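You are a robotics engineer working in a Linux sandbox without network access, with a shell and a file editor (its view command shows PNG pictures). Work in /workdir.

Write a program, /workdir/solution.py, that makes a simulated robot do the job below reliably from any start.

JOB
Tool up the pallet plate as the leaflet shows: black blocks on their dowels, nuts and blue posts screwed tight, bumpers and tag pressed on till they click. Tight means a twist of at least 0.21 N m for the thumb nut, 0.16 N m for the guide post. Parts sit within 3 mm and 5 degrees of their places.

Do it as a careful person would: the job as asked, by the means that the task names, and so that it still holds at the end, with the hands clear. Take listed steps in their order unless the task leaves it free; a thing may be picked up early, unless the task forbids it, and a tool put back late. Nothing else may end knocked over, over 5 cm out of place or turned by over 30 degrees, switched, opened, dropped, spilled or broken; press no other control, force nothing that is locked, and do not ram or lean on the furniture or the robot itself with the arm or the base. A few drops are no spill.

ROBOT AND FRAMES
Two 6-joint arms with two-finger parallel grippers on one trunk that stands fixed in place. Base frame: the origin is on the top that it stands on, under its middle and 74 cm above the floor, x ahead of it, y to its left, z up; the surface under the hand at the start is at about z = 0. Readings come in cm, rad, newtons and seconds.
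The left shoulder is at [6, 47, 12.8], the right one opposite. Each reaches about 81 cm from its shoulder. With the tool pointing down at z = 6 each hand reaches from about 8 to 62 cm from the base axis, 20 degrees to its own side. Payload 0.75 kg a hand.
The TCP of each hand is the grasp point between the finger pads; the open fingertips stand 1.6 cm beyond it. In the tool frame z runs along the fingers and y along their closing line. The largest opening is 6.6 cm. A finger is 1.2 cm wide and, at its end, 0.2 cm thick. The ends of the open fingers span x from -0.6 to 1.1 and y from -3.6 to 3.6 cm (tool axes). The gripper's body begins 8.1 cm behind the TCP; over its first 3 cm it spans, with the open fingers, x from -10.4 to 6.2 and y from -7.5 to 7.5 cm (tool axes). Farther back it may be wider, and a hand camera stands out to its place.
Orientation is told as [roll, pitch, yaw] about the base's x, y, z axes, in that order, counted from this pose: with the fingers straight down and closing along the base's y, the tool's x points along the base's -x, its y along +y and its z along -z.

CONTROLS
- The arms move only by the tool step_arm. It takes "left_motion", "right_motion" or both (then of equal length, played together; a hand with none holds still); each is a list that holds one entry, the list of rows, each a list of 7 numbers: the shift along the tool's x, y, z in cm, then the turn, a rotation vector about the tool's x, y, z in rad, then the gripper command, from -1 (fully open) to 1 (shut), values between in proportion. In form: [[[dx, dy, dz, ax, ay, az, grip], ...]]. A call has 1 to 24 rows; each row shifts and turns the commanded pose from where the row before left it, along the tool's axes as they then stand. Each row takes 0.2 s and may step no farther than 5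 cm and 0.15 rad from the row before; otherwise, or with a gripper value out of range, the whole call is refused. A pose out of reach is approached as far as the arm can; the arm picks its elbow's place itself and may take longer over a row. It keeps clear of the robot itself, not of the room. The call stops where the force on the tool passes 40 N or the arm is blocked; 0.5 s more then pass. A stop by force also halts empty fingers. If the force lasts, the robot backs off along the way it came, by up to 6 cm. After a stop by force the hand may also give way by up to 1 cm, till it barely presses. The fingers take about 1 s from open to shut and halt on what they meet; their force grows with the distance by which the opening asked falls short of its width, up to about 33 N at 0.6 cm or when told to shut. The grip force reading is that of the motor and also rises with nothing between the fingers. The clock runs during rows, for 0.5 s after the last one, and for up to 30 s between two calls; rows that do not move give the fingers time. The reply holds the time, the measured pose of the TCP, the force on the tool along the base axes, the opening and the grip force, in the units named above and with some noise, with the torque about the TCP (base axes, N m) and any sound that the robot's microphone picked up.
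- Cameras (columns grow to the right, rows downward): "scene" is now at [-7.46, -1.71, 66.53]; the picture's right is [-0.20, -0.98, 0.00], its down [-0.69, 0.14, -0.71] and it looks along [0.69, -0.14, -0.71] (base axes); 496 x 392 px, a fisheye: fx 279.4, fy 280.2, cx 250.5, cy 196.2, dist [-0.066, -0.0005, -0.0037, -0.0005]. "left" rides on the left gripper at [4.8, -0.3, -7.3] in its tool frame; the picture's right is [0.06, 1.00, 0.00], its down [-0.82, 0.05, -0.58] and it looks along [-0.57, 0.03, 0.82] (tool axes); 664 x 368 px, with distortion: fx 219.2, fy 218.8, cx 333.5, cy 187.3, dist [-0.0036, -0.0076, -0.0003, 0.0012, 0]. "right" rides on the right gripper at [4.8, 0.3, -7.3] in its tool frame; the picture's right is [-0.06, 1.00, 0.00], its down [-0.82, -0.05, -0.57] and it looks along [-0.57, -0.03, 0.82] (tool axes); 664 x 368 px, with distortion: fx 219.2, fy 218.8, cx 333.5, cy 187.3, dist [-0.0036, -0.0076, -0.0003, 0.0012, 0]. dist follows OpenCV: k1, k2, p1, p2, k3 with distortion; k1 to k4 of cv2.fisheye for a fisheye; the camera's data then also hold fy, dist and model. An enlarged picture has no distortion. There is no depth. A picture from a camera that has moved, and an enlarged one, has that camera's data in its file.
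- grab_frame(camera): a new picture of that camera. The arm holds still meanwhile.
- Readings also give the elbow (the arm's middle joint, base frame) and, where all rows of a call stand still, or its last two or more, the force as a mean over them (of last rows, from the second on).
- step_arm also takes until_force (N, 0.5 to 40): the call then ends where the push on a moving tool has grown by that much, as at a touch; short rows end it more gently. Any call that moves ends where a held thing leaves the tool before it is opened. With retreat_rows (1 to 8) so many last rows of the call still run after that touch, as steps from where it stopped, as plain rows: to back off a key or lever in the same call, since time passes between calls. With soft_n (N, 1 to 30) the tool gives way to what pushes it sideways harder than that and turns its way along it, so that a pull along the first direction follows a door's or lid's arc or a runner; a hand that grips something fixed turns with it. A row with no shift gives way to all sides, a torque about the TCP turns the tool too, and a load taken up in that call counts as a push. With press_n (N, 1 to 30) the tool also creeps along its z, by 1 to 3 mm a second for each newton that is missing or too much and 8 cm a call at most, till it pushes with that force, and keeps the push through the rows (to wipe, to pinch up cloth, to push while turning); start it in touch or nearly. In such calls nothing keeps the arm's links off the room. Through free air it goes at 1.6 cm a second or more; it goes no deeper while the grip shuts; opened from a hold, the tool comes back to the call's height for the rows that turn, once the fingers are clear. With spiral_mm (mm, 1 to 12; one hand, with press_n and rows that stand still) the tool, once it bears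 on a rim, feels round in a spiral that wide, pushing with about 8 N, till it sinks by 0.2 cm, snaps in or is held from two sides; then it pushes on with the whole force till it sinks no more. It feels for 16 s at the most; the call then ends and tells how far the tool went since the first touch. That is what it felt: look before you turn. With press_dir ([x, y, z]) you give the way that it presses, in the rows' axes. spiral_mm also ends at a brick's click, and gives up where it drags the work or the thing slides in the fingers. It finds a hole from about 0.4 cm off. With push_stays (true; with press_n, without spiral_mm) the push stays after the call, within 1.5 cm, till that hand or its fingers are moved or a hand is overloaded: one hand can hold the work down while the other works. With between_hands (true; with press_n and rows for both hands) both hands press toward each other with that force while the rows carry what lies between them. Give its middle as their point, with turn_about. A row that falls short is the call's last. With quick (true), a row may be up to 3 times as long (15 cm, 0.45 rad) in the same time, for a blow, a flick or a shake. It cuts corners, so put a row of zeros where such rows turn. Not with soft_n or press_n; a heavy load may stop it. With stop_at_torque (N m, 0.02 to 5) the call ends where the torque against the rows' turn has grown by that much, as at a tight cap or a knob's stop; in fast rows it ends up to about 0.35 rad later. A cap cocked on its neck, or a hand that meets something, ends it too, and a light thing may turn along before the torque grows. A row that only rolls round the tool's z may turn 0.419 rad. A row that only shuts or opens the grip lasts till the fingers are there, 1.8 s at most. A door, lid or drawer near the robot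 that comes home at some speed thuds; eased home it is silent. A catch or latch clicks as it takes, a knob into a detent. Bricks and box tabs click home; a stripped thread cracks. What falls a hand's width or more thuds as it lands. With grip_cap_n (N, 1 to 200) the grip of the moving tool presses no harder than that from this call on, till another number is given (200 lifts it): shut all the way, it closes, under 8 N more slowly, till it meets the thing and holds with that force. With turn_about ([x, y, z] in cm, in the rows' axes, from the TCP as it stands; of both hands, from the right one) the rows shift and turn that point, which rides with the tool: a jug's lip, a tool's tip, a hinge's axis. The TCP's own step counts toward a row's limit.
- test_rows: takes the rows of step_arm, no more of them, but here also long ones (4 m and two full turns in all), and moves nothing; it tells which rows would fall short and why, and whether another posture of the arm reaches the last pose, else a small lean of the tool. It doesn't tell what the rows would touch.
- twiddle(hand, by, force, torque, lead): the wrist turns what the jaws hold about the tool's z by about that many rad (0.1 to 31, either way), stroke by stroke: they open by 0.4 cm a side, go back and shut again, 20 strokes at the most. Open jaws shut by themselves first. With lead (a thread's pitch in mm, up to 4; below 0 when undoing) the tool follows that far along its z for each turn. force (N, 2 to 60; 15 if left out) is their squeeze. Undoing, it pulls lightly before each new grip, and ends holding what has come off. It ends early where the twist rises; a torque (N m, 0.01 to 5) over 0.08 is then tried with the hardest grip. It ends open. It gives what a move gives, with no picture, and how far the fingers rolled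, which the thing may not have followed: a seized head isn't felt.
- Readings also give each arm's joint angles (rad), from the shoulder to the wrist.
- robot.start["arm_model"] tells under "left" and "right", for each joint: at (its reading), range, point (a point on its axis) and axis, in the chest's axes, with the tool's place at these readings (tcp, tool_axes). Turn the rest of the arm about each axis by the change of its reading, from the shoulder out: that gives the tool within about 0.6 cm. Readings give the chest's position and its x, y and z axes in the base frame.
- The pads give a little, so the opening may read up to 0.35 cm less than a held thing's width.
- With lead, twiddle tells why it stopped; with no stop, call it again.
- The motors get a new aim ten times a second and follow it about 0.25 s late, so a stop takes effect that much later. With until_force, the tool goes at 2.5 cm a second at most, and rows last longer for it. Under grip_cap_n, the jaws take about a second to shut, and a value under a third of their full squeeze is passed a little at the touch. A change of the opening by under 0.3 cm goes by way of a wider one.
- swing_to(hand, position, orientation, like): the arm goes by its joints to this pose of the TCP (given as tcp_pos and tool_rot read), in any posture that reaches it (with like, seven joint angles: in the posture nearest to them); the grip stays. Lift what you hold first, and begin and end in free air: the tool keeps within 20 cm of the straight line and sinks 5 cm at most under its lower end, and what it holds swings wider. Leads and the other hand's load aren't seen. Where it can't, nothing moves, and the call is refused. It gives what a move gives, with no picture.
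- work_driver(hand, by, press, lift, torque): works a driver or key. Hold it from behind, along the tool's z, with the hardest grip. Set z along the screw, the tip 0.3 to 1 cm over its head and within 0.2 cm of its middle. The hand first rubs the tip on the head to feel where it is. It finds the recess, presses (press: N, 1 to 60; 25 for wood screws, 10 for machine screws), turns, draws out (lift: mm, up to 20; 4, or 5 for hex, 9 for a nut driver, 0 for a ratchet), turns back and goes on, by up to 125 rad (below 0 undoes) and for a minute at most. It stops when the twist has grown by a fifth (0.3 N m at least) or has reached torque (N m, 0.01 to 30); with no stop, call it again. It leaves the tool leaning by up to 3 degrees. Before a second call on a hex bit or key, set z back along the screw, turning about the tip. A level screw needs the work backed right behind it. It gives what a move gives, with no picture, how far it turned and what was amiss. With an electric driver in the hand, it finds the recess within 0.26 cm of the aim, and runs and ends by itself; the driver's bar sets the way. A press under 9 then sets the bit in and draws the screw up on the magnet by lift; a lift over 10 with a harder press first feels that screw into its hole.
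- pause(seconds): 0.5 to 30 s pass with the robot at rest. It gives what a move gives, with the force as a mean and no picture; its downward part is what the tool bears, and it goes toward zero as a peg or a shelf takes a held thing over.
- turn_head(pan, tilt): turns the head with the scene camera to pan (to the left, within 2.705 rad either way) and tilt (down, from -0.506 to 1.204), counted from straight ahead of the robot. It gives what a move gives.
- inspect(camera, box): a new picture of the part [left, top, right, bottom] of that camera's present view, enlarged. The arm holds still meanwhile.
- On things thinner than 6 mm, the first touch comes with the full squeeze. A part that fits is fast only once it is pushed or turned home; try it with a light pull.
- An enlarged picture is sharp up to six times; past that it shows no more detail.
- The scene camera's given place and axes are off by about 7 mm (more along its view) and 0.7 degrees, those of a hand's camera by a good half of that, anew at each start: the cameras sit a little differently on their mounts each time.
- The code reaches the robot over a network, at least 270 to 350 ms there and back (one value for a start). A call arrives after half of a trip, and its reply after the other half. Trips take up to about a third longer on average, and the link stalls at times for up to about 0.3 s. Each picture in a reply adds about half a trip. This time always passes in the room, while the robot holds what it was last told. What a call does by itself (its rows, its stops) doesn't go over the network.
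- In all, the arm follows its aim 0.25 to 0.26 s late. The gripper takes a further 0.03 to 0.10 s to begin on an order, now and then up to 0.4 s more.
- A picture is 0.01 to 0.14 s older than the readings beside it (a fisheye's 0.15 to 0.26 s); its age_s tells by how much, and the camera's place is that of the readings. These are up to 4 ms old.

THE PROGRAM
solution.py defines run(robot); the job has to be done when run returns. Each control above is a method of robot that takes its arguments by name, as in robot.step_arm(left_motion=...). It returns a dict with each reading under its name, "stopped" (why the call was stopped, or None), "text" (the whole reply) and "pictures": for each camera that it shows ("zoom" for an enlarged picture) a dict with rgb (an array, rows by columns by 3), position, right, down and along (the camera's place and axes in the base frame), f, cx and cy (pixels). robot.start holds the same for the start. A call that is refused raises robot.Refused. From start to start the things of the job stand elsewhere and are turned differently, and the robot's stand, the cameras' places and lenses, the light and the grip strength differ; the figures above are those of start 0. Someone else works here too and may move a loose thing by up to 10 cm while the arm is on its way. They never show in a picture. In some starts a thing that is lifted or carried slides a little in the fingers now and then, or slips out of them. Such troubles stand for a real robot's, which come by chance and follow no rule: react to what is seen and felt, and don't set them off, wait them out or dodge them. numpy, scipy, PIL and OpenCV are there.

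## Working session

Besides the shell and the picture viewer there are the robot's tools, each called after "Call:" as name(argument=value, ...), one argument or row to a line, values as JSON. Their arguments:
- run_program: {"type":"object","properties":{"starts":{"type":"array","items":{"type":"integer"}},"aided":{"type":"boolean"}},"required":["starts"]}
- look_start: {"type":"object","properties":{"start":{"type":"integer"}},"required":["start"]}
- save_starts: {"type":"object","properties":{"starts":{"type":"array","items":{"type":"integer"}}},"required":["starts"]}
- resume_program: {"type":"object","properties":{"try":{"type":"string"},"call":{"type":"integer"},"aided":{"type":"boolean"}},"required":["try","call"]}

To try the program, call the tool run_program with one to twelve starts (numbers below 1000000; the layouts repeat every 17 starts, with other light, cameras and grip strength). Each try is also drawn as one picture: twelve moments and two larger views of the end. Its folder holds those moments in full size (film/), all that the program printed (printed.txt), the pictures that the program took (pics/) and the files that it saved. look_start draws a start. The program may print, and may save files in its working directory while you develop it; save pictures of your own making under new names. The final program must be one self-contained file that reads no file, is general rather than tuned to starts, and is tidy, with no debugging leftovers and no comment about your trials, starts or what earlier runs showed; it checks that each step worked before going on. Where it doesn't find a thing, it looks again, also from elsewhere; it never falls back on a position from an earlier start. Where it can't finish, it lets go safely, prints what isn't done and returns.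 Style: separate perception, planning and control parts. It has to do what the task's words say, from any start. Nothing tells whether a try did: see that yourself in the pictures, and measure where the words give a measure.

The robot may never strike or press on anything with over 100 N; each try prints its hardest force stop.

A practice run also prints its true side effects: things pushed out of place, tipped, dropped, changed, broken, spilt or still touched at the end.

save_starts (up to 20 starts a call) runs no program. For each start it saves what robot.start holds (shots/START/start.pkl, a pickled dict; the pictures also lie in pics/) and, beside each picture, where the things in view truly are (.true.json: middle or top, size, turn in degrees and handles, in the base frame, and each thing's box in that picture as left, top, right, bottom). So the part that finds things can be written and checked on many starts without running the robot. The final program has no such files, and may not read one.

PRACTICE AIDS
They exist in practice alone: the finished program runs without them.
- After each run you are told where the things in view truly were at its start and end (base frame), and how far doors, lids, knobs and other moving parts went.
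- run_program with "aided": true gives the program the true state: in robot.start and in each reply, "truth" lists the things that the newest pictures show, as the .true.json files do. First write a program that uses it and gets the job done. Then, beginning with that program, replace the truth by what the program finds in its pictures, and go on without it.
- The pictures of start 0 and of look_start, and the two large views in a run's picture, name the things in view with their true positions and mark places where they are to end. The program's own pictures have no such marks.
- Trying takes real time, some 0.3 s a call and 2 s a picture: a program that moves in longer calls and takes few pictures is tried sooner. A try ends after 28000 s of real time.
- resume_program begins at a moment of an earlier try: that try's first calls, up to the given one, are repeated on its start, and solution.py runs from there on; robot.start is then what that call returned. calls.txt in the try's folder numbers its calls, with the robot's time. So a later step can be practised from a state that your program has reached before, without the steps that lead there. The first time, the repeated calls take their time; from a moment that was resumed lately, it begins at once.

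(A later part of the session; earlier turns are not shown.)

Call:
run_program(
  starts=[127,134,135,136,137,138,139,140,141,142,143,144],
)

```text
start 127: the program ran to its end; ended at 1512 s after 864 calls; force stops 0; side effects: none; picture: runs/039_start127/film.png
truly, at the start (base frame, cm): long nest bar middle [4.8, 15.0, 1.1], turned -72.0 degrees; locating pin middle [47.1, 10.8, 2.2], turned -6.0 degrees; low stop block middle [37.2, -44.5, 1.8], turned 48.0 degrees; short nest bar middle [43.6, 33.0, 1.1], turned 10.0 degrees; locating pin middle [21.6, 25.8, 2.2], turned -12.0 degrees; low stop block middle [39.9, -33.7, 1.8], turned 44.0 degrees; tall rest block middle [39.1, -23.2, 4.8], turned 95.0 degrees; thumb nut middle [3.5, -9.8, 0.8], turned 29.0 degrees; thumb nut middle [10.9, 35.6, 0.8], turned 23.0 degrees; guide post middle [32.5, -30.4, 7.7], turned -90.0 degrees; guide post middle [32.5, -37.6, 7.7], turned -90.0 degrees; corner bumper middle [20.6, -27.5, 1.0], turned 83.0 degrees; corner bumper middle [39.1, -14.7, 1.0], turned -48.0 degrees; corner bumper middle [30.6, -51.1, 1.0], turned 43.0 degrees; corner bumper middle [5.8, -30.3, 1.0], turned 115.0 degrees; data tag middle [9.9, 25.1, 0.6], turned -132.0 degrees
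truly, at the end (base frame, cm): long nest bar middle [24.5, 7.2, 2.3], turned -90.0 degrees; locating pin middle [28.9, -0.2, 4.0], turned -96.0 degrees; low stop block middle [32.1, -15.5, 3.0], turned 90.0 degrees; short nest bar middle [24.5, -0.2, 2.3], turned -90.0 degrees; locating pin middle [19.0, 7.2, 4.0], turned -39.0 degrees; low stop block middle [16.9, -15.5, 3.0], turned -90.0 degrees; tall rest block middle [24.5, -17.5, 6.0], turned 0.0 degrees; thumb nut middle [24.5, 7.2, 4.1], turned 175.0 degrees; thumb nut middle [24.5, -0.2, 4.1], turned -174.0 degrees; guide post middle [21.2, -8.5, 8.1], turned 38.0 degrees; guide post middle [27.8, -8.5, 8.1], turned -118.0 degrees; corner bumper middle [16.1, 12.4, 2.2], turned -137.0 degrees; corner bumper middle [16.1, -22.4, 2.2], turned 23.0 degrees; corner bumper middle [32.9, 12.4, 2.2], turned -7.0 degrees; corner bumper middle [32.9, -22.4, 2.2], turned 58.0 degrees; data tag middle [16.6, -4.7, 1.8], turned 123.0 degrees
The tag has clicked home.
The bumper has clicked home.
The bumper has clicked home.
The bumper has clicked home.
The bumper has clicked home.
The long bar is in its place.
A setback: it is not where it was seen.
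The short bar is in its place.
The nut is tightened to 0.28 N m.
The nut is in its place.
The nut is tightened to 0.31 N m.
The nut is in its place.
The pin is in its place.
The pin is in its place.
The low block is in its place.
The low block is in its place.
The tall block is in its place.
The post is tightened to 0.23 N m.
The post is in its place.
The post is tightened to 0.26 N m.
The post is in its place.
The plate is tooled up, and all parts are seen in their places.

start 134: the program ran to its end; ended at 1474 s after 874 calls; force stops 0; side effects: none; picture: runs/039_start134/film.png
truly, at the start (base frame, cm): long nest bar middle [24.5, 46.7, 1.1], turned -21.0 degrees; locating pin middle [41.6, 40.9, 2.2], turned 89.0 degrees; low stop block middle [7.8, -13.7, 1.8], turned 43.0 degrees; short nest bar middle [12.4, 26.7, 1.1], turned 161.0 degrees; locating pin middle [31.6, 26.4, 2.2], turned 18.0 degrees; tall rest block middle [13.0, 0.5, 4.8], turned 102.0 degrees; thumb nut middle [23.2, 24.1, 0.8], turned 166.0 degrees; thumb nut middle [48.6, 38.2, 0.8], turned -91.0 degrees; guide post middle [37.5, -25.4, 7.7], turned -90.0 degrees; guide post middle [37.5, -32.6, 7.7], turned -90.0 degrees; corner bumper middle [24.2, -36.9, 1.0], turned -142.0 degrees; corner bumper middle [9.4, -23.2, 1.0], turned -151.0 degrees; corner bumper middle [19.4, -45.3, 1.0], turned 72.0 degrees; data tag middle [26.5, 35.1, 0.6], turned -31.0 degrees; stock box middle [66.0, 47.6, 9.0], turned -87.0 degrees; leaflet middle [58.6, 3.2, 13.3], turned -93.0 degrees
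truly, at the end (base frame, cm): long nest bar middle [29.5, 12.2, 2.3], turned -90.0 degrees; locating pin middle [33.9, 4.8, 4.0], turned 104.0 degrees; low stop block middle [37.1, -10.5, 3.0], turned -90.0 degrees; short nest bar middle [29.5, 4.8, 2.3], turned -90.0 degrees; locating pin middle [24.0, 12.2, 4.0], turned -41.0 degrees; low stop block middle [21.9, -10.5, 3.0], turned 90.0 degrees; tall rest block middle [29.5, -12.5, 6.0], turned 0.0 degrees; thumb nut middle [29.5, 4.8, 4.1], turned 176.0 degrees; thumb nut middle [29.5, 12.2, 4.1], turned -168.0 degrees; guide post middle [26.2, -3.5, 8.1], turned -108.0 degrees; guide post middle [32.8, -3.5, 8.1], turned -118.0 degrees; corner bumper middle [21.1, 17.4, 2.2], turned 10.0 degrees; corner bumper middle [21.1, -17.4, 2.2], turned 76.0 degrees; corner bumper middle [37.9, 17.4, 2.2], turned 52.0 degrees; corner bumper middle [37.9, -17.4, 2.2], turned 133.0 degrees; data tag middle [21.6, 0.3, 1.8], turned 179.0 degrees
The tag has clicked home.
The bumper has clicked home.
The bumper has clicked home.
The bumper has clicked home.
The bumper has clicked home.
The long bar is in its place.
The short bar is in its place.
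The nut is tightened to 0.39 N m.
The nut is in its place.
The nut is tightened to 0.34 N m.
The nut is in its place.
The pin is in its place.
The pin is in its place.
The low block is in its place.
A setback: it has slipped in the fingers.
The low block is in its place.
A setback: the arm was stopped in row 10 (right hand): the held thing left the tool; the commanded pose is now the measured one.
The tall block is in its place.
The post is tightened to 0.28 N m.
The post is in its place.
A setback: it has slipped in the fingers.
The post is tightened to 0.34 N m.
The post is in its place.
The plate is tooled up, and all parts are seen in their places.

start 135: the program ran to its end; ended at 1422 s after 794 calls; force stops 0; side effects: none; picture: runs/039_start135/film.png
truly, at the start (base frame, cm): long nest bar middle [43.0, 15.1, 1.1], turned 178.0 degrees; locating pin middle [15.4, 15.0, 2.2], turned 48.0 degrees; low stop block middle [20.6, -46.2, 1.8], turned -63.0 degrees; short nest bar middle [14.5, 30.4, 1.1], turned 49.0 degrees; locating pin middle [33.4, 58.8, 2.2], turned 103.0 degrees; low stop block middle [15.4, -9.6, 1.8], turned -174.0 degrees; tall rest block middle [49.3, -28.3, 4.8], turned 5.0 degrees; thumb nut middle [32.5, 29.8, 0.8], turned -123.0 degrees; thumb nut middle [28.4, 55.0, 0.8], turned 114.0 degrees; guide post middle [37.5, -20.4, 7.7], turned -90.0 degrees; guide post middle [37.5, -27.6, 7.7], turned -90.0 degrees; corner bumper middle [0.4, -10.1, 1.0], turned -78.0 degrees; corner bumper middle [48.2, -36.5, 1.0], turned -146.0 degrees; corner bumper middle [23.8, -21.2, 1.0], turned -38.0 degrees; corner bumper middle [31.8, -23.2, 1.0], turned 8.0 degrees; data tag middle [31.0, 44.6, 0.6],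 turned 179.0 degrees
truly, at the end (base frame, cm): long nest bar middle [29.5, 17.2, 2.3], turned -90.0 degrees; locating pin middle [24.0, 17.2, 4.0], turned 64.0 degrees; low stop block middle [21.9, -5.5, 3.0], turned 90.0 degrees; short nest bar middle [29.5, 9.9, 2.3], turned -90.0 degrees; locating pin middle [33.9, 9.9, 4.0], turned 89.0 degrees; low stop block middle [37.1, -5.5, 3.0], turned -90.0 degrees; tall rest block middle [29.5, -7.5, 6.0], turned 0.0 degrees; thumb nut middle [29.5, 9.8, 4.1], turned -158.0 degrees; thumb nut middle [29.5, 17.2, 4.1], turned -15.0 degrees; guide post middle [26.2, 1.5, 8.1], turned 16.0 degrees; guide post middle [32.8, 1.5, 8.1], turned -119.0 degrees; corner bumper middle [37.9, -12.4, 2.2], turned 43.0 degrees; corner bumper middle [21.1, 22.4, 2.2], turned -172.0 degrees; corner bumper middle [37.9, 22.4, 2.2], turned -81.0 degrees; corner bumper middle [21.1, -12.4, 2.2], turned 115.0 degrees; data tag middle [21.6, 5.3, 1.8], turned -1.0 degrees
The tag has clicked home.
The bumper has clicked home.
The bumper has clicked home.
The bumper has clicked home.
The bumper has clicked home.
The long bar is in its place.
The short bar is in its place.
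The nut is tightened to 0.36 N m.
The nut is in its place.
The nut is tightened to 0.32 N m.
The nut is in its place.
The pin is in its place.
The pin is in its place.
The low block is in its place.
The low block is in its place.
The tall block is in its place.
The post is tightened to 0.36 N m.
The post is in its place.
The post is tightened to 0.37 N m.
The post is in its place.
The plate is tooled up, and all parts are seen in their places.

start 136: the program ran to its end; ended at 1328 s after 771 calls; force stops 0; side effects: none; picture: runs/039_start136/film.png
truly, at the start (base frame, cm): long nest bar middle [11.1, -3.2, 1.1], turned -165.0 degrees; locating pin middle [11.9, 34.6, 2.2], turned 131.0 degrees; low stop block middle [19.8, -51.9, 1.8], turned 21.0 degrees; short nest bar middle [24.2, 27.8, 1.1], turned -94.0 degrees; locating pin middle [50.7, 19.7, 2.2], turned -44.0 degrees; low stop block middle [29.0, -49.3, 1.8], turned -167.0 degrees; tall rest block middle [14.8, -19.4, 4.8], turned 83.0 degrees; thumb nut middle [13.6, 21.6, 0.8], turned 3.0 degrees; thumb nut middle [32.7, 37.8, 0.8], turned 32.0 degrees; guide post middle [37.5, -30.4, 7.7], turned -90.0 degrees; guide post middle [37.5, -37.6, 7.7], turned -90.0 degrees; corner bumper middle [26.0, -36.5, 1.0], turned 146.0 degrees; corner bumper middle [20.8, -28.0, 1.0], turned -56.0 degrees; corner bumper middle [29.4, -27.1, 1.0], turned -55.0 degrees; data tag middle [41.1, 36.3, 0.6], turned 96.0 degrees; leaflet middle [52.8, -5.3, 13.3], turned -97.0 degrees
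truly, at the end (base frame, cm): long nest bar middle [29.5, 7.3, 2.3], turned -90.0 degrees; locating pin middle [33.9, -0.2, 4.0], turned -139.0 degrees; low stop block middle [21.9, -15.5, 3.0], turned 90.0 degrees; short nest bar middle [29.5, -0.2, 2.3], turned -90.0 degrees; locating pin middle [24.0, 7.3, 4.0], turned 46.0 degrees; low stop block middle [37.1, -15.5, 3.0], turned -90.0 degrees; tall rest block middle [29.5, -17.5, 6.0], turned 0.0 degrees; thumb nut middle [29.5, 7.2, 4.1], turned -33.0 degrees; thumb nut middle [29.5, -0.2, 4.1], turned -6.0 degrees; guide post middle [26.2, -8.5, 8.1], turned -105.0 degrees; guide post middle [32.8, -8.5, 8.1], turned -116.0 degrees; corner bumper middle [37.9, 12.4, 2.2], turned 26.0 degrees; corner bumper middle [37.9, -22.4, 2.2], turned 64.0 degrees; corner bumper middle [21.1, -22.4, 2.2], turned 155.0 degrees; corner bumper middle [21.1, 12.4, 2.2], turned 45.0 degrees; data tag middle [21.6, -4.7, 1.8], turned -38.0 degrees
The tag has clicked home.
The bumper has clicked home.
The bumper has clicked home.
The bumper has clicked home.
The bumper has clicked home.
The long bar is in its place.
The short bar is in its place.
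The nut is tightened to 0.36 N m.
The nut is in its place.
The nut is tightened to 0.35 N m.
The nut is in its place.
The pin is in its place.
The pin is in its place.
The low block is in its place.
The low block is in its place.
The tall block is in its place.
The post is tightened to 0.27 N m.
The post is in its place.
The post is tightened to 0.37 N m.
The post is in its place.
The plate is tooled up, and all parts are seen in their places.

start 137: the program ran to its end; ended at 1264 s after 782 calls; force stops 0; side effects: none; picture: runs/039_start137/film.png
truly, at the start (base frame, cm): long nest bar middle [19.2, 24.6, 1.1], turned -65.0 degrees; locating pin middle [36.1, 23.2, 2.2], turned -65.0 degrees; low stop block middle [11.9, -18.5, 1.8], turned -125.0 degrees; short nest bar middle [29.4, 37.5, 1.1], turned 148.0 degrees; locating pin middle [16.0, 5.8, 2.2], turned 138.0 degrees; low stop block middle [29.3, -33.2, 1.8], turned 109.0 degrees; tall rest block middle [20.0, -40.9, 4.8], turned -156.0 degrees; thumb nut middle [11.6, 7.5, 0.8], turned 0.0 degrees; guide post middle [37.5, -25.4, 7.7], turned -90.0 degrees; guide post middle [37.5, -32.6, 7.7], turned -90.0 degrees; corner bumper middle [17.3, -27.5, 1.0], turned -74.0 degrees; corner bumper middle [43.9, -21.0, 1.0], turned 145.0 degrees; corner bumper middle [7.4, -25.5, 1.0], turned -155.0 degrees; corner bumper middle [46.0, -36.6, 1.0], turned 24.0 degrees; data tag middle [19.2, 38.0, 0.6], turned -39.0 degrees; leaflet middle [58.6, 1.4, 13.3], turned -93.0 degrees
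truly, at the end (base frame, cm): long nest bar middle [29.5, 12.2, 2.3], turned -90.0 degrees; locating pin middle [24.0, 12.2, 4.0], turned -49.0 degrees; low stop block middle [37.1, -10.5, 3.0], turned -90.0 degrees; short nest bar middle [29.5, 4.8, 2.3], turned -90.0 degrees; locating pin middle [33.9, 4.8, 4.0], turned 153.0 degrees; low stop block middle [21.9, -10.5, 3.0], turned 90.0 degrees; tall rest block middle [29.5, -12.5, 6.0], turned -180.0 degrees; thumb nut middle [29.5, 4.8, 4.1], turned -33.0 degrees; thumb nut middle [29.5, 12.2, 4.1], turned 29.0 degrees; guide post middle [26.2, -3.5, 8.1], turned -105.0 degrees; guide post middle [32.8, -3.5, 8.1], turned -120.0 degrees; corner bumper middle [37.9, -17.4, 2.2], turned -86.0 degrees; corner bumper middle [21.1, -17.4, 2.2], turned 8.0 degrees; corner bumper middle [37.9, 17.4, 2.2], turned 151.0 degrees; corner bumper middle [21.1, 17.4, 2.2], turned -64.0 degrees; data tag middle [21.6, 0.3, 1.8], turned 172.0 degrees
The tag has clicked home.
A setback: it is not where it was seen.
The bumper has clicked home.
The bumper has clicked home.
The bumper has clicked home.
The bumper has clicked home.
The long bar is in its place.
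The short bar is in its place.
The nut is tightened to 0.33 N m.
The nut is in its place.
The nut is tightened to 0.35 N m.
The nut is in its place.
The pin is in its place.
The pin is in its place.
The low block is in its place.
The low block is in its place.
The tall block is in its place.
The post is tightened to 0.42 N m.
The post is in its place.
The post is tightened to 0.51 N m.
The post is in its place.
The plate is tooled up, and all parts are seen in their places.

start 138: the program ran to its end; ended at 1497 s after 855 calls; force stops 0; side effects: none; picture: runs/039_start138/film.png
truly, at the start (base frame, cm): long nest bar middle [21.4, 35.7, 1.1], turned -124.0 degrees; locating pin middle [36.8, 40.8, 2.2], turned 89.0 degrees; low stop block middle [39.0, -44.0, 1.8], turned -88.0 degrees; short nest bar middle [48.0, 41.6, 1.1], turned 81.0 degrees; low stop block middle [13.8, -33.7, 1.8], turned 161.0 degrees; tall rest block middle [12.8, -23.6, 4.8], turned -17.0 degrees; thumb nut middle [36.4, 49.3, 0.8], turned 60.0 degrees; thumb nut middle [39.9, 17.9, 0.8], turned -180.0 degrees; guide post middle [32.5, -20.4, 7.7], turned -90.0 degrees; guide post middle [32.5, -27.6, 7.7], turned -90.0 degrees; corner bumper middle [22.4, -22.3, 1.0], turned 114.0 degrees; corner bumper middle [39.7, -28.2, 1.0], turned 175.0 degrees; corner bumper middle [28.5, -46.4, 1.0], turned -63.0 degrees; corner bumper middle [39.1, -2.0, 1.0], turned -74.0 degrees; data tag middle [23.4, 46.3, 0.6], turned 19.0 degrees; leaflet middle [54.3, 14.1, 13.3], turned -93.0 degrees
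truly, at the end (base frame, cm): long nest bar middle [24.5, 17.2, 2.3], turned -90.0 degrees; locating pin middle [28.9, 9.9, 4.0], turned 57.0 degrees; low stop block middle [32.1, -5.5, 3.0], turned -90.0 degrees; short nest bar middle [24.5, 9.9, 2.3], turned -89.0 degrees; locating pin middle [19.0, 17.3, 4.0], turned 83.0 degrees; low stop block middle [16.9, -5.5, 3.0], turned -90.0 degrees; tall rest block middle [24.5, -7.5, 6.0], turned -180.0 degrees; thumb nut middle [24.5, 17.2, 4.1], turned -62.0 degrees; thumb nut middle [24.5, 9.8, 4.1], turned -53.0 degrees; guide post middle [21.2, 1.5, 8.1], turned 18.0 degrees; guide post middle [27.8, 1.5, 8.1], turned -118.0 degrees; corner bumper middle [16.1, -12.4, 2.2], turned 113.0 degrees; corner bumper middle [16.1, 22.4, 2.2], turned -21.0 degrees; corner bumper middle [32.9, 22.4, 2.2], turned -48.0 degrees; corner bumper middle [32.9, -12.4, 2.2], turned 73.0 degrees; data tag middle [16.6, 5.3, 1.8], turned -163.0 degrees
The tag has clicked home.
A setback: it is not where it was seen.
The bumper has clicked home.
The bumper has clicked home.
The bumper has clicked home.
The bumper has clicked home.
A setback: the arm was stopped in row 10 (left hand): the held thing left the tool; the commanded pose is now the measured one.
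The long bar is in its place.
The short bar is in its place.
The nut is tightened to 0.31 N m.
The nut is in its place.
The nut is tightened to 0.33 N m.
The nut is in its place.
The pin is in its place.
The pin is in its place.
The low block is in its place.
The low block is in its place.
The tall block is in its place.
The post is tightened to 0.52 N m.
The post is in its place.
The post is tightened to 0.30 N m.
The post is in its place.
The plate is tooled up, and all parts are seen in their places.

start 139: the program ran to its end; ended at 1303 s after 769 calls; force stops 0; side effects: none; picture: runs/039_start139/film.png
truly, at the start (base frame, cm): long nest bar middle [22.5, 34.7, 1.1], turned -38.0 degrees; low stop block middle [37.1, -45.0, 1.8], turned -91.0 degrees; short nest bar middle [23.3, 55.1, 1.1], turned 77.0 degrees; locating pin middle [32.3, 33.6, 2.2], turned 93.0 degrees; low stop block middle [30.8, -22.8, 1.8], turned 54.0 degrees; tall rest block middle [14.5, -15.0, 4.8], turned 63.0 degrees; thumb nut middle [50.4, 26.7, 0.8], turned -136.0 degrees; thumb nut middle [7.4, 28.4, 0.8], turned 105.0 degrees; guide post middle [37.5, -20.4, 7.7], turned -90.0 degrees; guide post middle [37.5, -27.6, 7.7], turned -90.0 degrees; corner bumper middle [10.7, 2.9, 1.0], turned -133.0 degrees; corner bumper middle [10.8, -30.4, 1.0], turned -123.0 degrees; corner bumper middle [25.1, -25.7, 1.0], turned 132.0 degrees; corner bumper middle [18.9, -42.2, 1.0], turned -147.0 degrees; data tag middle [52.9, 40.2, 0.6], turned 159.0 degrees
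truly, at the end (base frame, cm): long nest bar middle [29.5, 17.2, 2.3], turned -90.0 degrees; locating pin middle [33.9, 9.8, 4.0], turned 142.0 degrees; low stop block middle [37.1, -5.5, 3.0], turned -90.0 degrees; short nest bar middle [29.5, 9.8, 2.3], turned -90.0 degrees; locating pin middle [24.0, 17.3, 4.0], turned 48.0 degrees; low stop block middle [21.9, -5.5, 3.0], turned -90.0 degrees; tall rest block middle [29.5, -7.5, 6.0], turned 0.0 degrees; thumb nut middle [29.5, 9.8, 4.1], turned 39.0 degrees; thumb nut middle [29.5, 17.2, 4.1], turned 77.0 degrees; guide post middle [26.2, 1.5, 8.1], turned 15.0 degrees; guide post middle [32.8, 1.5, 8.1], turned -116.0 degrees; corner bumper middle [37.9, 22.4, 2.2], turned 152.0 degrees; corner bumper middle [21.1, 22.4, 2.2], turned 43.0 degrees; corner bumper middle [37.9, -12.4, 2.2], turned -21.0 degrees; corner bumper middle [21.1, -12.4, 2.2], turned 134.0 degrees; data tag middle [21.6, 5.3, 1.8], turned 31.0 degrees
The tag has clicked home.
The bumper has clicked home.
The bumper has clicked home.
The bumper has clicked home.
The bumper has clicked home.
The long bar is in its place.
The short bar is in its place.
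The nut is tightened to 0.54 N m.
The nut is in its place.
The nut is tightened to 0.32 N m.
The nut is in its place.
The pin is in its place.
The pin is in its place.
A setback: it is not where it was seen.
The low block is in its place.
The low block is in its place.
The tall block is in its place.
The post is tightened to 0.33 N m.
The post is in its place.
The post is tightened to 0.53 N m.
The post is in its place.
The plate is tooled up, and all parts are seen in their places.

start 140: the program ran to its end; ended at 1359 s after 803 calls; force stops 0; side effects: none; picture: runs/039_start140/film.png
truly, at the start (base frame, cm): long nest bar middle [22.1, 35.2, 1.1], turned 0.0 degrees; locating pin middle [47.2, 40.0, 2.2], turned 149.0 degrees; low stop block middle [9.7, -1.4, 1.8], turned -167.0 degrees; short nest bar middle [23.4, 51.2, 1.1], turned -121.0 degrees; locating pin middle [47.6, 35.7, 2.2], turned -56.0 degrees; low stop block middle [17.0, -21.6, 1.8], turned 55.0 degrees; tall rest block middle [26.3, -38.9, 4.8], turned 92.0 degrees; thumb nut middle [43.2, 25.5, 0.8], turned -156.0 degrees; thumb nut middle [33.0, 54.6, 0.8], turned 135.0 degrees; guide post middle [37.5, -20.4, 7.7], turned -90.0 degrees; guide post middle [37.5, -27.6, 7.7], turned -90.0 degrees; corner bumper middle [44.2, -32.9, 1.0], turned 93.0 degrees; corner bumper middle [20.0, -31.9, 1.0], turned -138.0 degrees; corner bumper middle [24.7, -26.2, 1.0], turned 126.0 degrees; corner bumper middle [11.9, -36.5, 1.0], turned -12.0 degrees; data tag middle [42.1, 50.7, 0.6], turned 29.0 degrees
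truly, at the end (base frame, cm): long nest bar middle [29.5, 17.2, 2.3], turned -90.0 degrees; locating pin middle [33.9, 9.8, 4.0], turned 165.0 degrees; low stop block middle [21.9, -5.5, 3.0], turned -90.0 degrees; short nest bar middle [29.5, 9.8, 2.3], turned -90.0 degrees; locating pin middle [24.0, 17.2, 4.0], turned -84.0 degrees; low stop block middle [37.1, -5.5, 3.0], turned 90.0 degrees; tall rest block middle [29.5, -7.5, 6.0], turned 0.0 degrees; thumb nut middle [29.5, 9.8, 4.1], turned 137.0 degrees; thumb nut middle [29.5, 17.2, 4.1], turned 7.0 degrees; guide post middle [26.2, 1.5, 8.1], turned 15.0 degrees; guide post middle [32.8, 1.5, 8.1], turned -120.0 degrees; corner bumper middle [37.9, -12.4, 2.2], turned 167.0 degrees; corner bumper middle [21.1, 22.4, 2.2], turned -126.0 degrees; corner bumper middle [37.9, 22.4, 2.2], turned 64.0 degrees; corner bumper middle [21.1, -12.4, 2.2], turned 32.0 degrees; data tag middle [21.6, 5.3, 1.8], turned -152.0 degrees
A setback: it is not where it was seen.
The tag has clicked home.
The bumper has clicked home.
The bumper has clicked home.
The bumper has clicked home.
The bumper has clicked home.
The long bar is in its place.
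The short bar is in its place.
The nut is tightened to 0.35 N m.
The nut is in its place.
The nut is tightened to 0.31 N m.
The nut is in its place.
The pin is in its place.
The pin is in its place.
The low block is in its place.
The low block is in its place.
The tall block is in its place.
The post is tightened to 0.38 N m.
The post is in its place.
The post is tightened to 0.36 N m.
The post is in its place.
The plate is tooled up, and all parts are seen in their places.

start 141: the program ran to its end; ended at 1351 s after 796 calls; force stops 0; side effects: none; picture: runs/039_start141/film.png
truly, at the start (base frame, cm): long nest bar middle [6.5, 14.7, 1.1], turned 94.0 degrees; locating pin middle [43.4, 17.9, 2.2], turned 127.0 degrees; low stop block middle [10.1, -11.9, 1.8], turned -147.0 degrees; short nest bar middle [16.5, 34.7, 1.1], turned -137.0 degrees; locating pin middle [24.8, 29.9, 2.2], turned -108.0 degrees; low stop block middle [42.3, -9.2, 1.8], turned -10.0 degrees; tall rest block middle [51.8, -34.8, 4.8], turned -71.0 degrees; thumb nut middle [26.4, 48.1, 0.8], turned 75.0 degrees; thumb nut middle [49.4, 44.3, 0.8], turned -61.0 degrees; guide post middle [37.5, -20.4, 7.7], turned -90.0 degrees; guide post middle [37.5, -27.6, 7.7], turned -90.0 degrees; corner bumper middle [20.9, -36.4, 1.0], turned 66.0 degrees; corner bumper middle [25.9, -42.4, 1.0], turned 37.0 degrees; corner bumper middle [37.4, -34.5, 1.0], turned -169.0 degrees; corner bumper middle [43.7, -49.3, 1.0], turned 66.0 degrees; data tag middle [47.6, 30.0, 0.6], turned 5.0 degrees
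truly, at the end (base frame, cm): long nest bar middle [29.5, 17.2, 2.3], turned -90.0 degrees; locating pin middle [33.9, 9.8, 4.0], turned -53.0 degrees; low stop block middle [37.1, -5.5, 3.0], turned -90.0 degrees; short nest bar middle [29.5, 9.8, 2.3], turned -90.0 degrees; locating pin middle [24.0, 17.2, 4.0], turned -136.0 degrees; low stop block middle [21.9, -5.5, 3.0], turned -90.0 degrees; tall rest block middle [29.5, -7.5, 6.0], turned 0.0 degrees; thumb nut middle [29.5, 17.2, 4.1], turned -36.0 degrees; thumb nut middle [29.5, 9.8, 4.1], turned -68.0 degrees; guide post middle [26.2, 1.5, 8.1], turned -105.0 degrees; guide post middle [32.8, 1.5, 8.1], turned -131.0 degrees; corner bumper middle [37.9, 22.4, 2.2], turned -9.0 degrees; corner bumper middle [21.1, 22.4, 2.2], turned -133.0 degrees; corner bumper middle [21.1, -12.4, 2.2], turned 87.0 degrees; corner bumper middle [37.9, -12.4, 2.2], turned 115.0 degrees; data tag middle [21.6, 5.3, 1.8], turned -176.0 degrees
The tag has clicked home.
The bumper has clicked home.
The bumper has clicked home.
The bumper has clicked home.
The bumper has clicked home.
The long bar is in its place.
The short bar is in its place.
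The nut is tightened to 0.36 N m.
The nut is in its place.
The nut is tightened to 0.32 N m.
The nut is in its place.
The pin is in its place.
The pin is in its place.
The low block is in its place.
The low block is in its place.
The tall block is in its place.
The post is tightened to 0.26 N m.
The post is in its place.
The post is tightened to 0.28 N m.
The post is in its place.
The plate is tooled up, and all parts are seen in their places.

start 142: the program ran to its end; ended at 1783 s after 1078 calls; force stops 0; side effects: none; picture: runs/039_start142/film.png
truly, at the start (base frame, cm): long nest bar middle [22.8, 50.3, 1.1], turned 32.0 degrees; locating pin middle [20.7, 38.2, 2.2], turned 83.0 degrees; low stop block middle [27.5, -21.0, 1.8], turned -9.0 degrees; short nest bar middle [11.9, 29.7, 1.1], turned -156.0 degrees; locating pin middle [44.6, 47.0, 2.2], turned 83.0 degrees; low stop block middle [20.0, -18.5, 1.8], turned -105.0 degrees; tall rest block middle [47.4, -25.2, 4.8], turned 109.0 degrees; thumb nut middle [60.7, 30.3, 0.8], turned -142.0 degrees; thumb nut middle [39.0, 54.2, 0.8], turned -15.0 degrees; guide post middle [37.5, -20.4, 7.7], turned -90.0 degrees; guide post middle [37.5, -27.6, 7.7], turned -90.0 degrees; corner bumper middle [28.0, -29.1, 1.0], turned 176.0 degrees; corner bumper middle [41.7, -34.7, 1.0], turned 171.0 degrees; corner bumper middle [43.6, -10.2, 1.0], turned -112.0 degrees; corner bumper middle [21.5, -25.9, 1.0], turned 148.0 degrees; data tag middle [33.1, 30.8, 0.6], turned 119.0 degrees
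truly, at the end (base frame, cm): long nest bar middle [29.5, 17.1, 2.3], turned -89.0 degrees; locating pin middle [33.9, 9.9, 4.0], turned 113.0 degrees; low stop block middle [37.1, -5.5, 3.0], turned -90.0 degrees; short nest bar middle [29.5, 9.8, 2.3], turned -90.0 degrees; locating pin middle [24.0, 17.1, 4.0], turned 7.0 degrees; low stop block middle [21.9, -5.5, 3.0], turned -90.0 degrees; tall rest block middle [29.5, -7.5, 6.0], turned 0.0 degrees; thumb nut middle [29.5, 9.8, 4.1], turned -11.0 degrees; thumb nut middle [29.5, 17.2, 4.1], turned -98.0 degrees; guide post middle [26.2, 1.5, 8.1], turned 15.0 degrees; guide post middle [32.8, 1.5, 8.1], turned -108.0 degrees; corner bumper middle [21.1, 22.4, 2.2], turned -50.0 degrees; corner bumper middle [21.1, -12.4, 2.2], turned 60.0 degrees; corner bumper middle [37.9, -12.4, 2.2], turned -82.0 degrees; corner bumper middle [37.9, 22.4, 2.2], turned 14.0 degrees; data tag middle [21.6, 5.3, 1.8], turned -61.0 degrees
The tag has clicked home.
The bumper has clicked home.
The bumper has clicked home.
The bumper has clicked home.
The bumper has clicked home.
The long bar is in its place.
The short bar is in its place.
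The nut is tightened to 0.40 N m.
The nut is in its place.
The nut is tightened to 0.30 N m.
The nut is in its place.
The pin is in its place.
The pin is in its place.
The low block is in its place.
The low block is in its place.
The tall block is in its place.
A setback: it has slipped in the fingers.
A setback: it has slipped in the fingers.
The post is tightened to 0.29 N m.
The post is in its place.
The post is tightened to 0.34 N m.
The post is in its place.
The plate is tooled up, and all parts are seen in their places.

start 143: the program ran to its end; ended at 1329 s after 811 calls; force stops 0; side effects: none; picture: runs/039_start143/film.png
truly, at the start (base frame, cm): long nest bar middle [36.4, 18.6, 1.1], turned -104.0 degrees; locating pin middle [49.4, 27.2, 2.2], turned -25.0 degrees; low stop block middle [33.7, -45.3, 1.8], turned -172.0 degrees; short nest bar middle [27.6, 31.9, 1.1], turned 170.0 degrees; low stop block middle [51.3, -30.8, 1.8], turned -149.0 degrees; tall rest block middle [4.5, -31.3, 4.8], turned -153.0 degrees; thumb nut middle [18.0, 21.8, 0.8], turned 48.0 degrees; thumb nut middle [39.3, 36.4, 0.8], turned 104.0 degrees; guide post middle [37.5, -30.4, 7.7], turned -90.0 degrees; guide post middle [37.5, -37.6, 7.7], turned -90.0 degrees; corner bumper middle [45.2, -43.1, 1.0], turned 161.0 degrees; corner bumper middle [30.8, -57.4, 1.0], turned 86.0 degrees; corner bumper middle [20.3, -35.7, 1.0], turned -43.0 degrees; corner bumper middle [50.9, -23.5, 1.0], turned -74.0 degrees; data tag middle [16.2, 37.9, 0.6], turned 95.0 degrees; leaflet middle [57.0, 1.1, 13.3], turned -94.0 degrees
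truly, at the end (base frame, cm): long nest bar middle [29.5, 7.2, 2.3], turned -90.0 degrees; locating pin middle [33.9, -0.3, 4.0], turned -129.0 degrees; low stop block middle [21.9, -15.5, 3.0], turned 90.0 degrees; short nest bar middle [29.5, -0.3, 2.3], turned -91.0 degrees; locating pin middle [24.0, 7.2, 4.0], turned -77.0 degrees; low stop block middle [37.1, -15.5, 3.0], turned -90.0 degrees; tall rest block middle [29.5, -17.5, 6.0], turned 0.0 degrees; thumb nut middle [29.5, 7.2, 4.1], turned 8.0 degrees; thumb nut middle [29.5, -0.2, 4.1], turned 96.0 degrees; guide post middle [26.2, -8.5, 8.1], turned -105.0 degrees; guide post middle [32.8, -8.5, 8.1], turned -120.0 degrees; corner bumper middle [37.9, -22.4, 2.2], turned -138.0 degrees; corner bumper middle [21.1, 12.4, 2.2], turned -34.0 degrees; corner bumper middle [37.9, 12.4, 2.2], turned -133.0 degrees; corner bumper middle [21.1, -22.4, 2.2], turned -159.0 degrees; data tag middle [21.6, -4.7, 1.8], turned -40.0 degrees
The tag has clicked home.
The bumper has clicked home.
The bumper has clicked home.
The bumper has clicked home.
A setback: it is not where it was seen.
The bumper has clicked home.
The long bar is in its place.
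The short bar is in its place.
The nut is tightened to 0.38 N m.
The nut is in its place.
The nut is tightened to 0.43 N m.
The nut is in its place.
The pin is in its place.
The pin is in its place.
The low block is in its place.
The low block is in its place.
A setback: it is harder to get at than it seemed.
The tall block is in its place.
The post is tightened to 0.40 N m.
The post is in its place.
The post is tightened to 0.53 N m.
The post is in its place.
The plate is tooled up, and all parts are seen in their places.

start 144: the program ran to its end; ended at 1531 s after 899 calls; force stops 0; side effects: none; picture: runs/039_start144/film.png
truly, at the start (base frame, cm): long nest bar middle [4.8, 15.0, 1.1], turned -72.0 degrees; locating pin middle [47.1, 10.8, 2.2], turned -6.0 degrees; low stop block middle [37.2, -44.6, 1.8], turned 48.0 degrees; short nest bar middle [43.6, 33.0, 1.1], turned 10.0 degrees; locating pin middle [21.6, 25.8, 2.2], turned -12.0 degrees; low stop block middle [39.9, -33.7, 1.8], turned 44.0 degrees; tall rest block middle [39.1, -23.2, 4.8], turned 94.0 degrees; thumb nut middle [3.4, -9.8, 0.8], turned 29.0 degrees; thumb nut middle [10.9, 35.6, 0.8], turned 23.0 degrees; guide post middle [32.5, -30.4, 7.7], turned -90.0 degrees; guide post middle [32.5, -37.6, 7.7], turned -90.0 degrees; corner bumper middle [20.6, -27.5, 1.0], turned 83.0 degrees; corner bumper middle [39.1, -14.8, 1.0], turned -48.0 degrees; corner bumper middle [30.5, -51.1, 1.0], turned 43.0 degrees; corner bumper middle [5.8, -30.3, 1.0], turned 115.0 degrees; data tag middle [10.0, 25.1, 0.6], turned -132.0 degrees
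truly, at the end (base frame, cm): long nest bar middle [24.5, 7.2, 2.3], turned -90.0 degrees; locating pin middle [28.9, -0.3, 4.0], turned -113.0 degrees; low stop block middle [32.1, -15.5, 3.0], turned 90.0 degrees; short nest bar middle [24.5, -0.2, 2.3], turned -90.0 degrees; locating pin middle [19.0, 7.2, 4.0], turned -27.0 degrees; low stop block middle [16.9, -15.5, 3.0], turned -90.0 degrees; tall rest block middle [24.5, -17.5, 6.0], turned 0.0 degrees; thumb nut middle [24.5, 7.2, 4.1], turned -138.0 degrees; thumb nut middle [24.5, -0.2, 4.1], turned 119.0 degrees; guide post middle [21.2, -8.5, 8.1], turned 30.0 degrees; guide post middle [27.8, -8.5, 8.1], turned -118.0 degrees; corner bumper middle [32.9, -22.4, 2.2], turned 43.0 degrees; corner bumper middle [16.1, -22.4, 2.2], turned 127.0 degrees; corner bumper middle [16.1, 12.4, 2.2], turned -97.0 degrees; corner bumper middle [32.9, 12.4, 2.2], turned -13.0 degrees; data tag middle [16.6, -4.7, 1.8], turned 122.0 degrees
The tag has clicked home.
The bumper has clicked home.
The bumper has clicked home.
The bumper has clicked home.
The bumper has clicked home.
The long bar is in its place.
The short bar is in its place.
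A setback: the arm was stopped in row 9 (right hand): the held thing left the tool; the commanded pose is now the measured one.
A setback: the arm was stopped in row 10 (right hand): the held thing left the tool; the commanded pose is now the measured one.
The nut is tightened to 0.35 N m.
The nut is in its place.
The nut is tightened to 0.30 N m.
The nut is in its place.
The pin is in its place.
The pin is in its place.
The low block is in its place.
The low block is in its place.
The tall block is in its place.
The post is tightened to 0.28 N m.
The post is in its place.
The post is tightened to 0.35 N m.
The post is in its place.
The plate is tooled up, and all parts are seen in their places.
```

View /workdir/runs/039_start127/film.png

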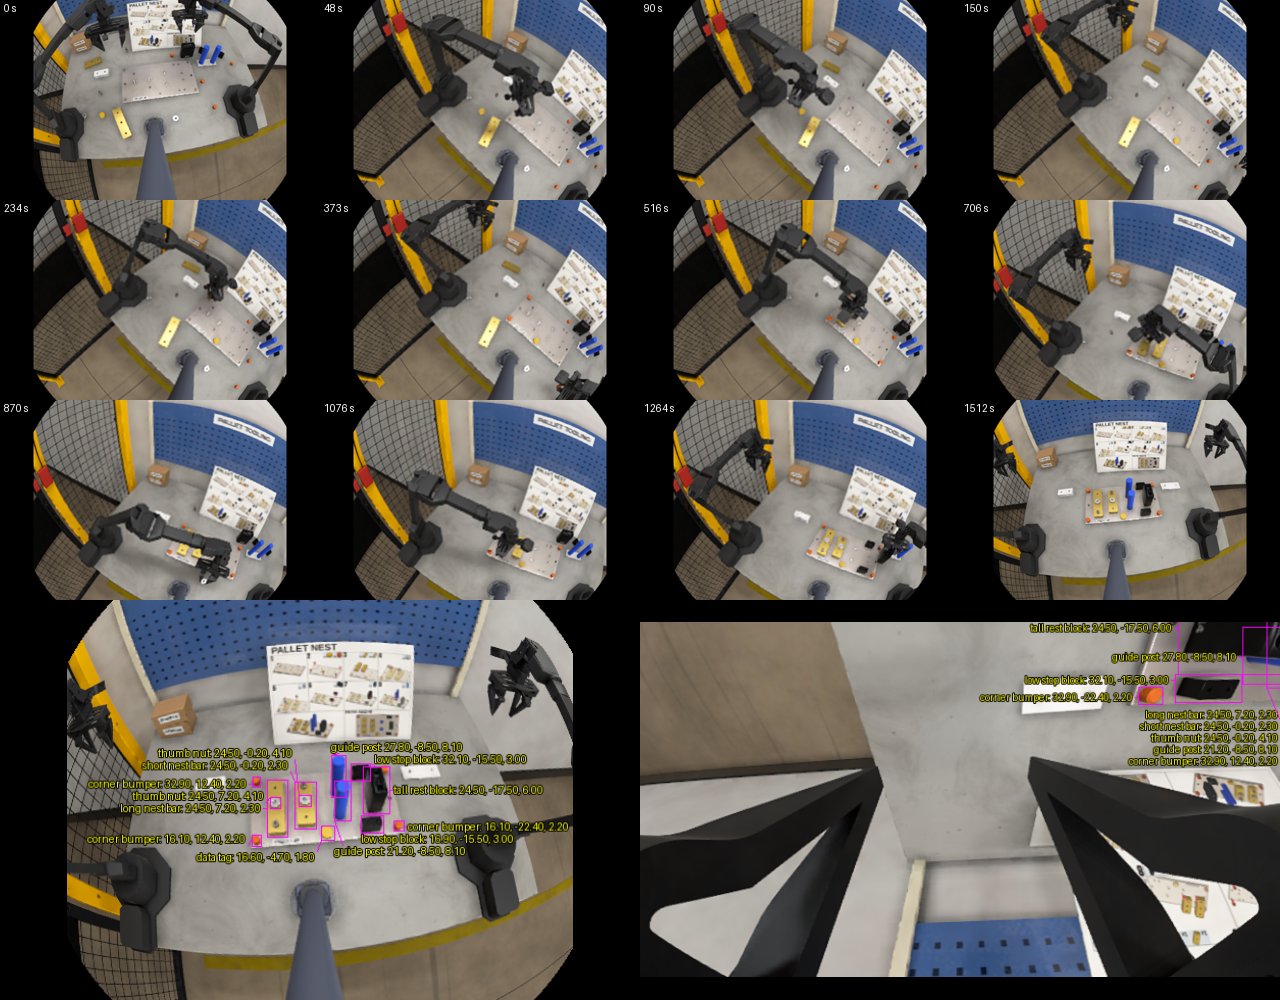

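View /workdir/runs/039_start142/film.png

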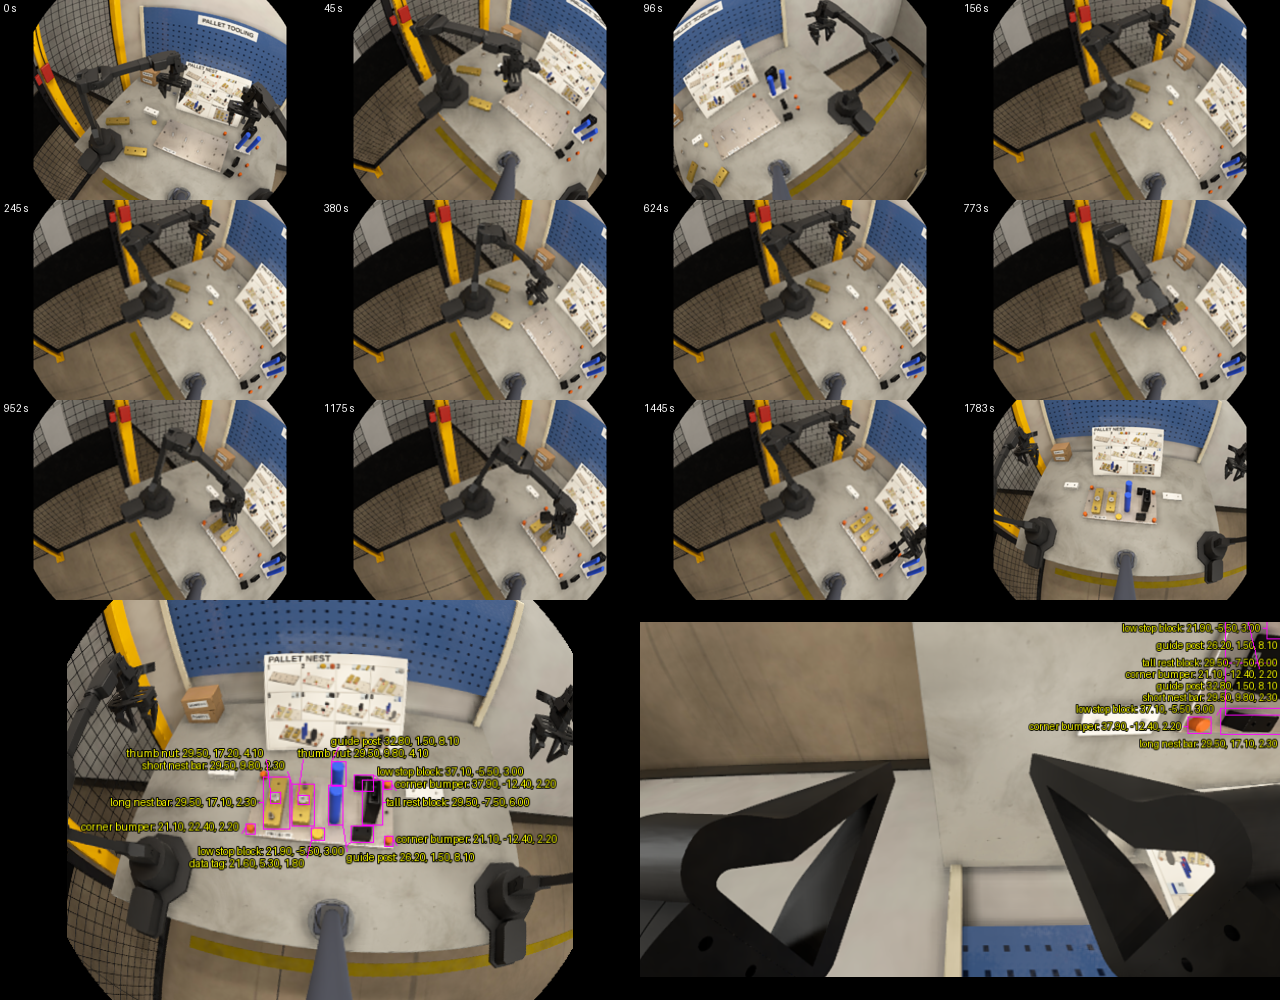

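```bash
cd /workdir && grep -n "def screw" -B2 -A95 solution.py; tail -40 runs/039_start127/calls.txt | cut -c1-220
```

```text
2435-            raise Setback("it has left the fingers")
2436-
2437:    def screw(self, seat):
2438-        """Runs a part down its thread stroke by stroke, and tightens it. Returns the twist that it has taken."""
2439-        arm, axis, roll = self.arm, pose_of(self.held[:3, 3]), self.arm.roll
2440-        angles = np.arange(0.13, self.ROLL_END - roll, 0.13)
2441-        arm.add_path([axis @ upright(0, 0, 0, -angle) @ inverse(axis) @ arm.wanted for angle in angles], lead_on=False)
2442-        arm.run(stop_at_torque=0.2)
2443-        self.follow_thread(seat, arm.roll - roll)
2444-        idle = [np.clip(abs(arm.twist), 0.1, 0.2)]
2445-        for _ in range(14):
2446-            self.regrip()
2447-            arm.add_roll(self.ROLL_END - arm.roll, 0.41 if self.offset(seat)[2] > 0.15 else 0.2)
2448-            arm.run(stop_at_torque=0.15)
2449-            self.follow_thread(seat, arm.roll + self.ROLL_END)
2450-            if not arm.reply["stopped"] and arm.twist < np.median(idle) + 0.12:
2451-                idle.append(arm.twist)
2452-            elif (twist := self.tighten(seat, np.median(idle))) > 1.05 * self.part.handling.tight:
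2453-                self.measure_hold()
2454-                return twist
2455-        raise Setback("it does not get tight")
2456-
2457-    def tighten(self, seat, idle):
2458-        """Turns on till the twist is well over the one asked, or the fingers slip. Returns the most twist
2459-        that the part has taken. That counts only if the part also resists at once in the next grip."""
2460-        ample = 1.4 * self.part.handling.tight
2461-        most = max(self.strain(seat, idle, ample))
2462-        for _ in range(2):
2463-            if most < self.RESISTING:
2464-                break
2465-            twists = self.strain(seat, idle, ample if most < ample else self.RESISTING)
2466-            most = max(most, *twists) if max(twists[:6]) >= self.RESISTING else 0
2467-            if most >= ample:
2468-                break
2469-        return most
2470-
2471-    def strain(self, seat, idle, enough):
2472-        """Takes a new grip and turns in small steps till the twist is enough or the fingers slip.
2473-        Returns each step's twist beyond `idle`, the reading while the part turns freely."""
2474-        arm, twists = self.arm, [0]
2475-        self.regrip()
2476-        while arm.roll < self.ROLL_END - 0.15 and max(twists) < enough:
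2477-            arm.add_roll(0.12, 0.045)
2478-            arm.add_rest(2)
2479-            arm.run()
2480-            arm.expect_free_air()
2481-            twists.append(arm.twist - idle)
2482-            if max(twists) >= self.RESISTING and len(twists) - np.argmax(twists) > 4:
2483-                break
2484-        self.follow_thread(seat, arm.roll + self.ROLL_END)
2485-        return twists
2486-
2487-    def check_seated(self, part, seat):
2488-        """Looks whether a part stands level on its seat, if need be from a second side."""
2489-        arm = self.arm
2490-        for _ in range(2):
2491-            view = arm.look(points=apply(seat, part.shape.hull), least=250)
2492-            if is_seated(view, part.shape, seat, self.world.others(part), view.focal / 40):
2493-                return
2494-            self.travel(self.planner().lookout(seat[:3, 3], yaw_of(arm.wanted @ TOOL_DOWN) + 1, arm.wanted[2, 3] + 2))
2495-        raise Setback("it is not seen in its place")
2496-
2497-
2498-# ======================================================================================
2499-# The job
2500-# ======================================================================================
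2501-
2502-@dataclass
2503-class Plan:
2504-    """A grip of a hand on a part, and the planner's method that has found it."""
2505-    worth: float
2506-    grip: np.ndarray = None
2507-    hand: Hand = None
2508-    part: Thing = None
2509-    method: callable = None
2510-
2511-
2512-class Job:
2513-    """Shares the steps out between the two hands, and mends what goes wrong."""
2514-
2515-    TRIES = 10
2516-    TILES = [(42, 42), (42, 14), (42, -14), (42, -42), (14, -33), (14, 0), (14, 33)]
2517-
2518-    def __init__(self, robot):
2519-        self.world, self.head = World(), Head(robot)
2520-        self.hands = [Hand(Arm(robot, name), self.world) for name in ("left", "right")]
2521-        self.vain_searches = 0
2522-        self.unseen = []
2523-
2524-    def use(self, hand):
2525-        """Gets the other hand out of the way."""
2526-        for other in self.hands:
2527-            if other is not hand:
2528-                other.park()
2529-        return hand
2530-
2531-    def hand_near(self, place):
2532-        return self.use(min(self.hands, key=lambda hand: np.linalg.norm(hand.arm.chain.shoulder - place)))
825 1414.7 s step_arm
826 1415.0 s inspect
827 1416.2 s step_arm
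828 1416.7 s inspect
829 1417.2 s inspect
830 1419.5 s step_arm
831 1420.6 s swing_to
832 1422.3 s step_arm
833 1423.4 s step_arm
834 1424.5 s step_arm
835 1425.7 s step_arm
836 1426.8 s step_arm
837 1427.9 s step_arm
838 1428.9 s step_arm
839 1429.3 s inspect
840 1435.1 s step_arm
841 1437.6 s step_arm
842 1442.7 s step_arm
843 1448.7 s step_arm
844 1453.8 s step_arm
845 1458.3 s step_arm
846 1463.4 s step_arm
847 1469.1 s step_arm
848 1474.0 s step_arm
849 1480.8 s step_arm
850 1485.0 s step_arm
851 1486.9 s step_arm
852 1489.0 s step_arm
853 1490.9 s step_arm
854 1491.4 s inspect
855 1493.2 s step_arm
856 1495.3 s step_arm
857 1501.1 s step_arm
858 1504.2 s step_arm
859 1505.8 s turn_head
860 1506.2 s inspect
861 1508.5 s turn_head
862 1508.9 s inspect
863 1511.0 s turn_head
864 1511.4 s inspect
```

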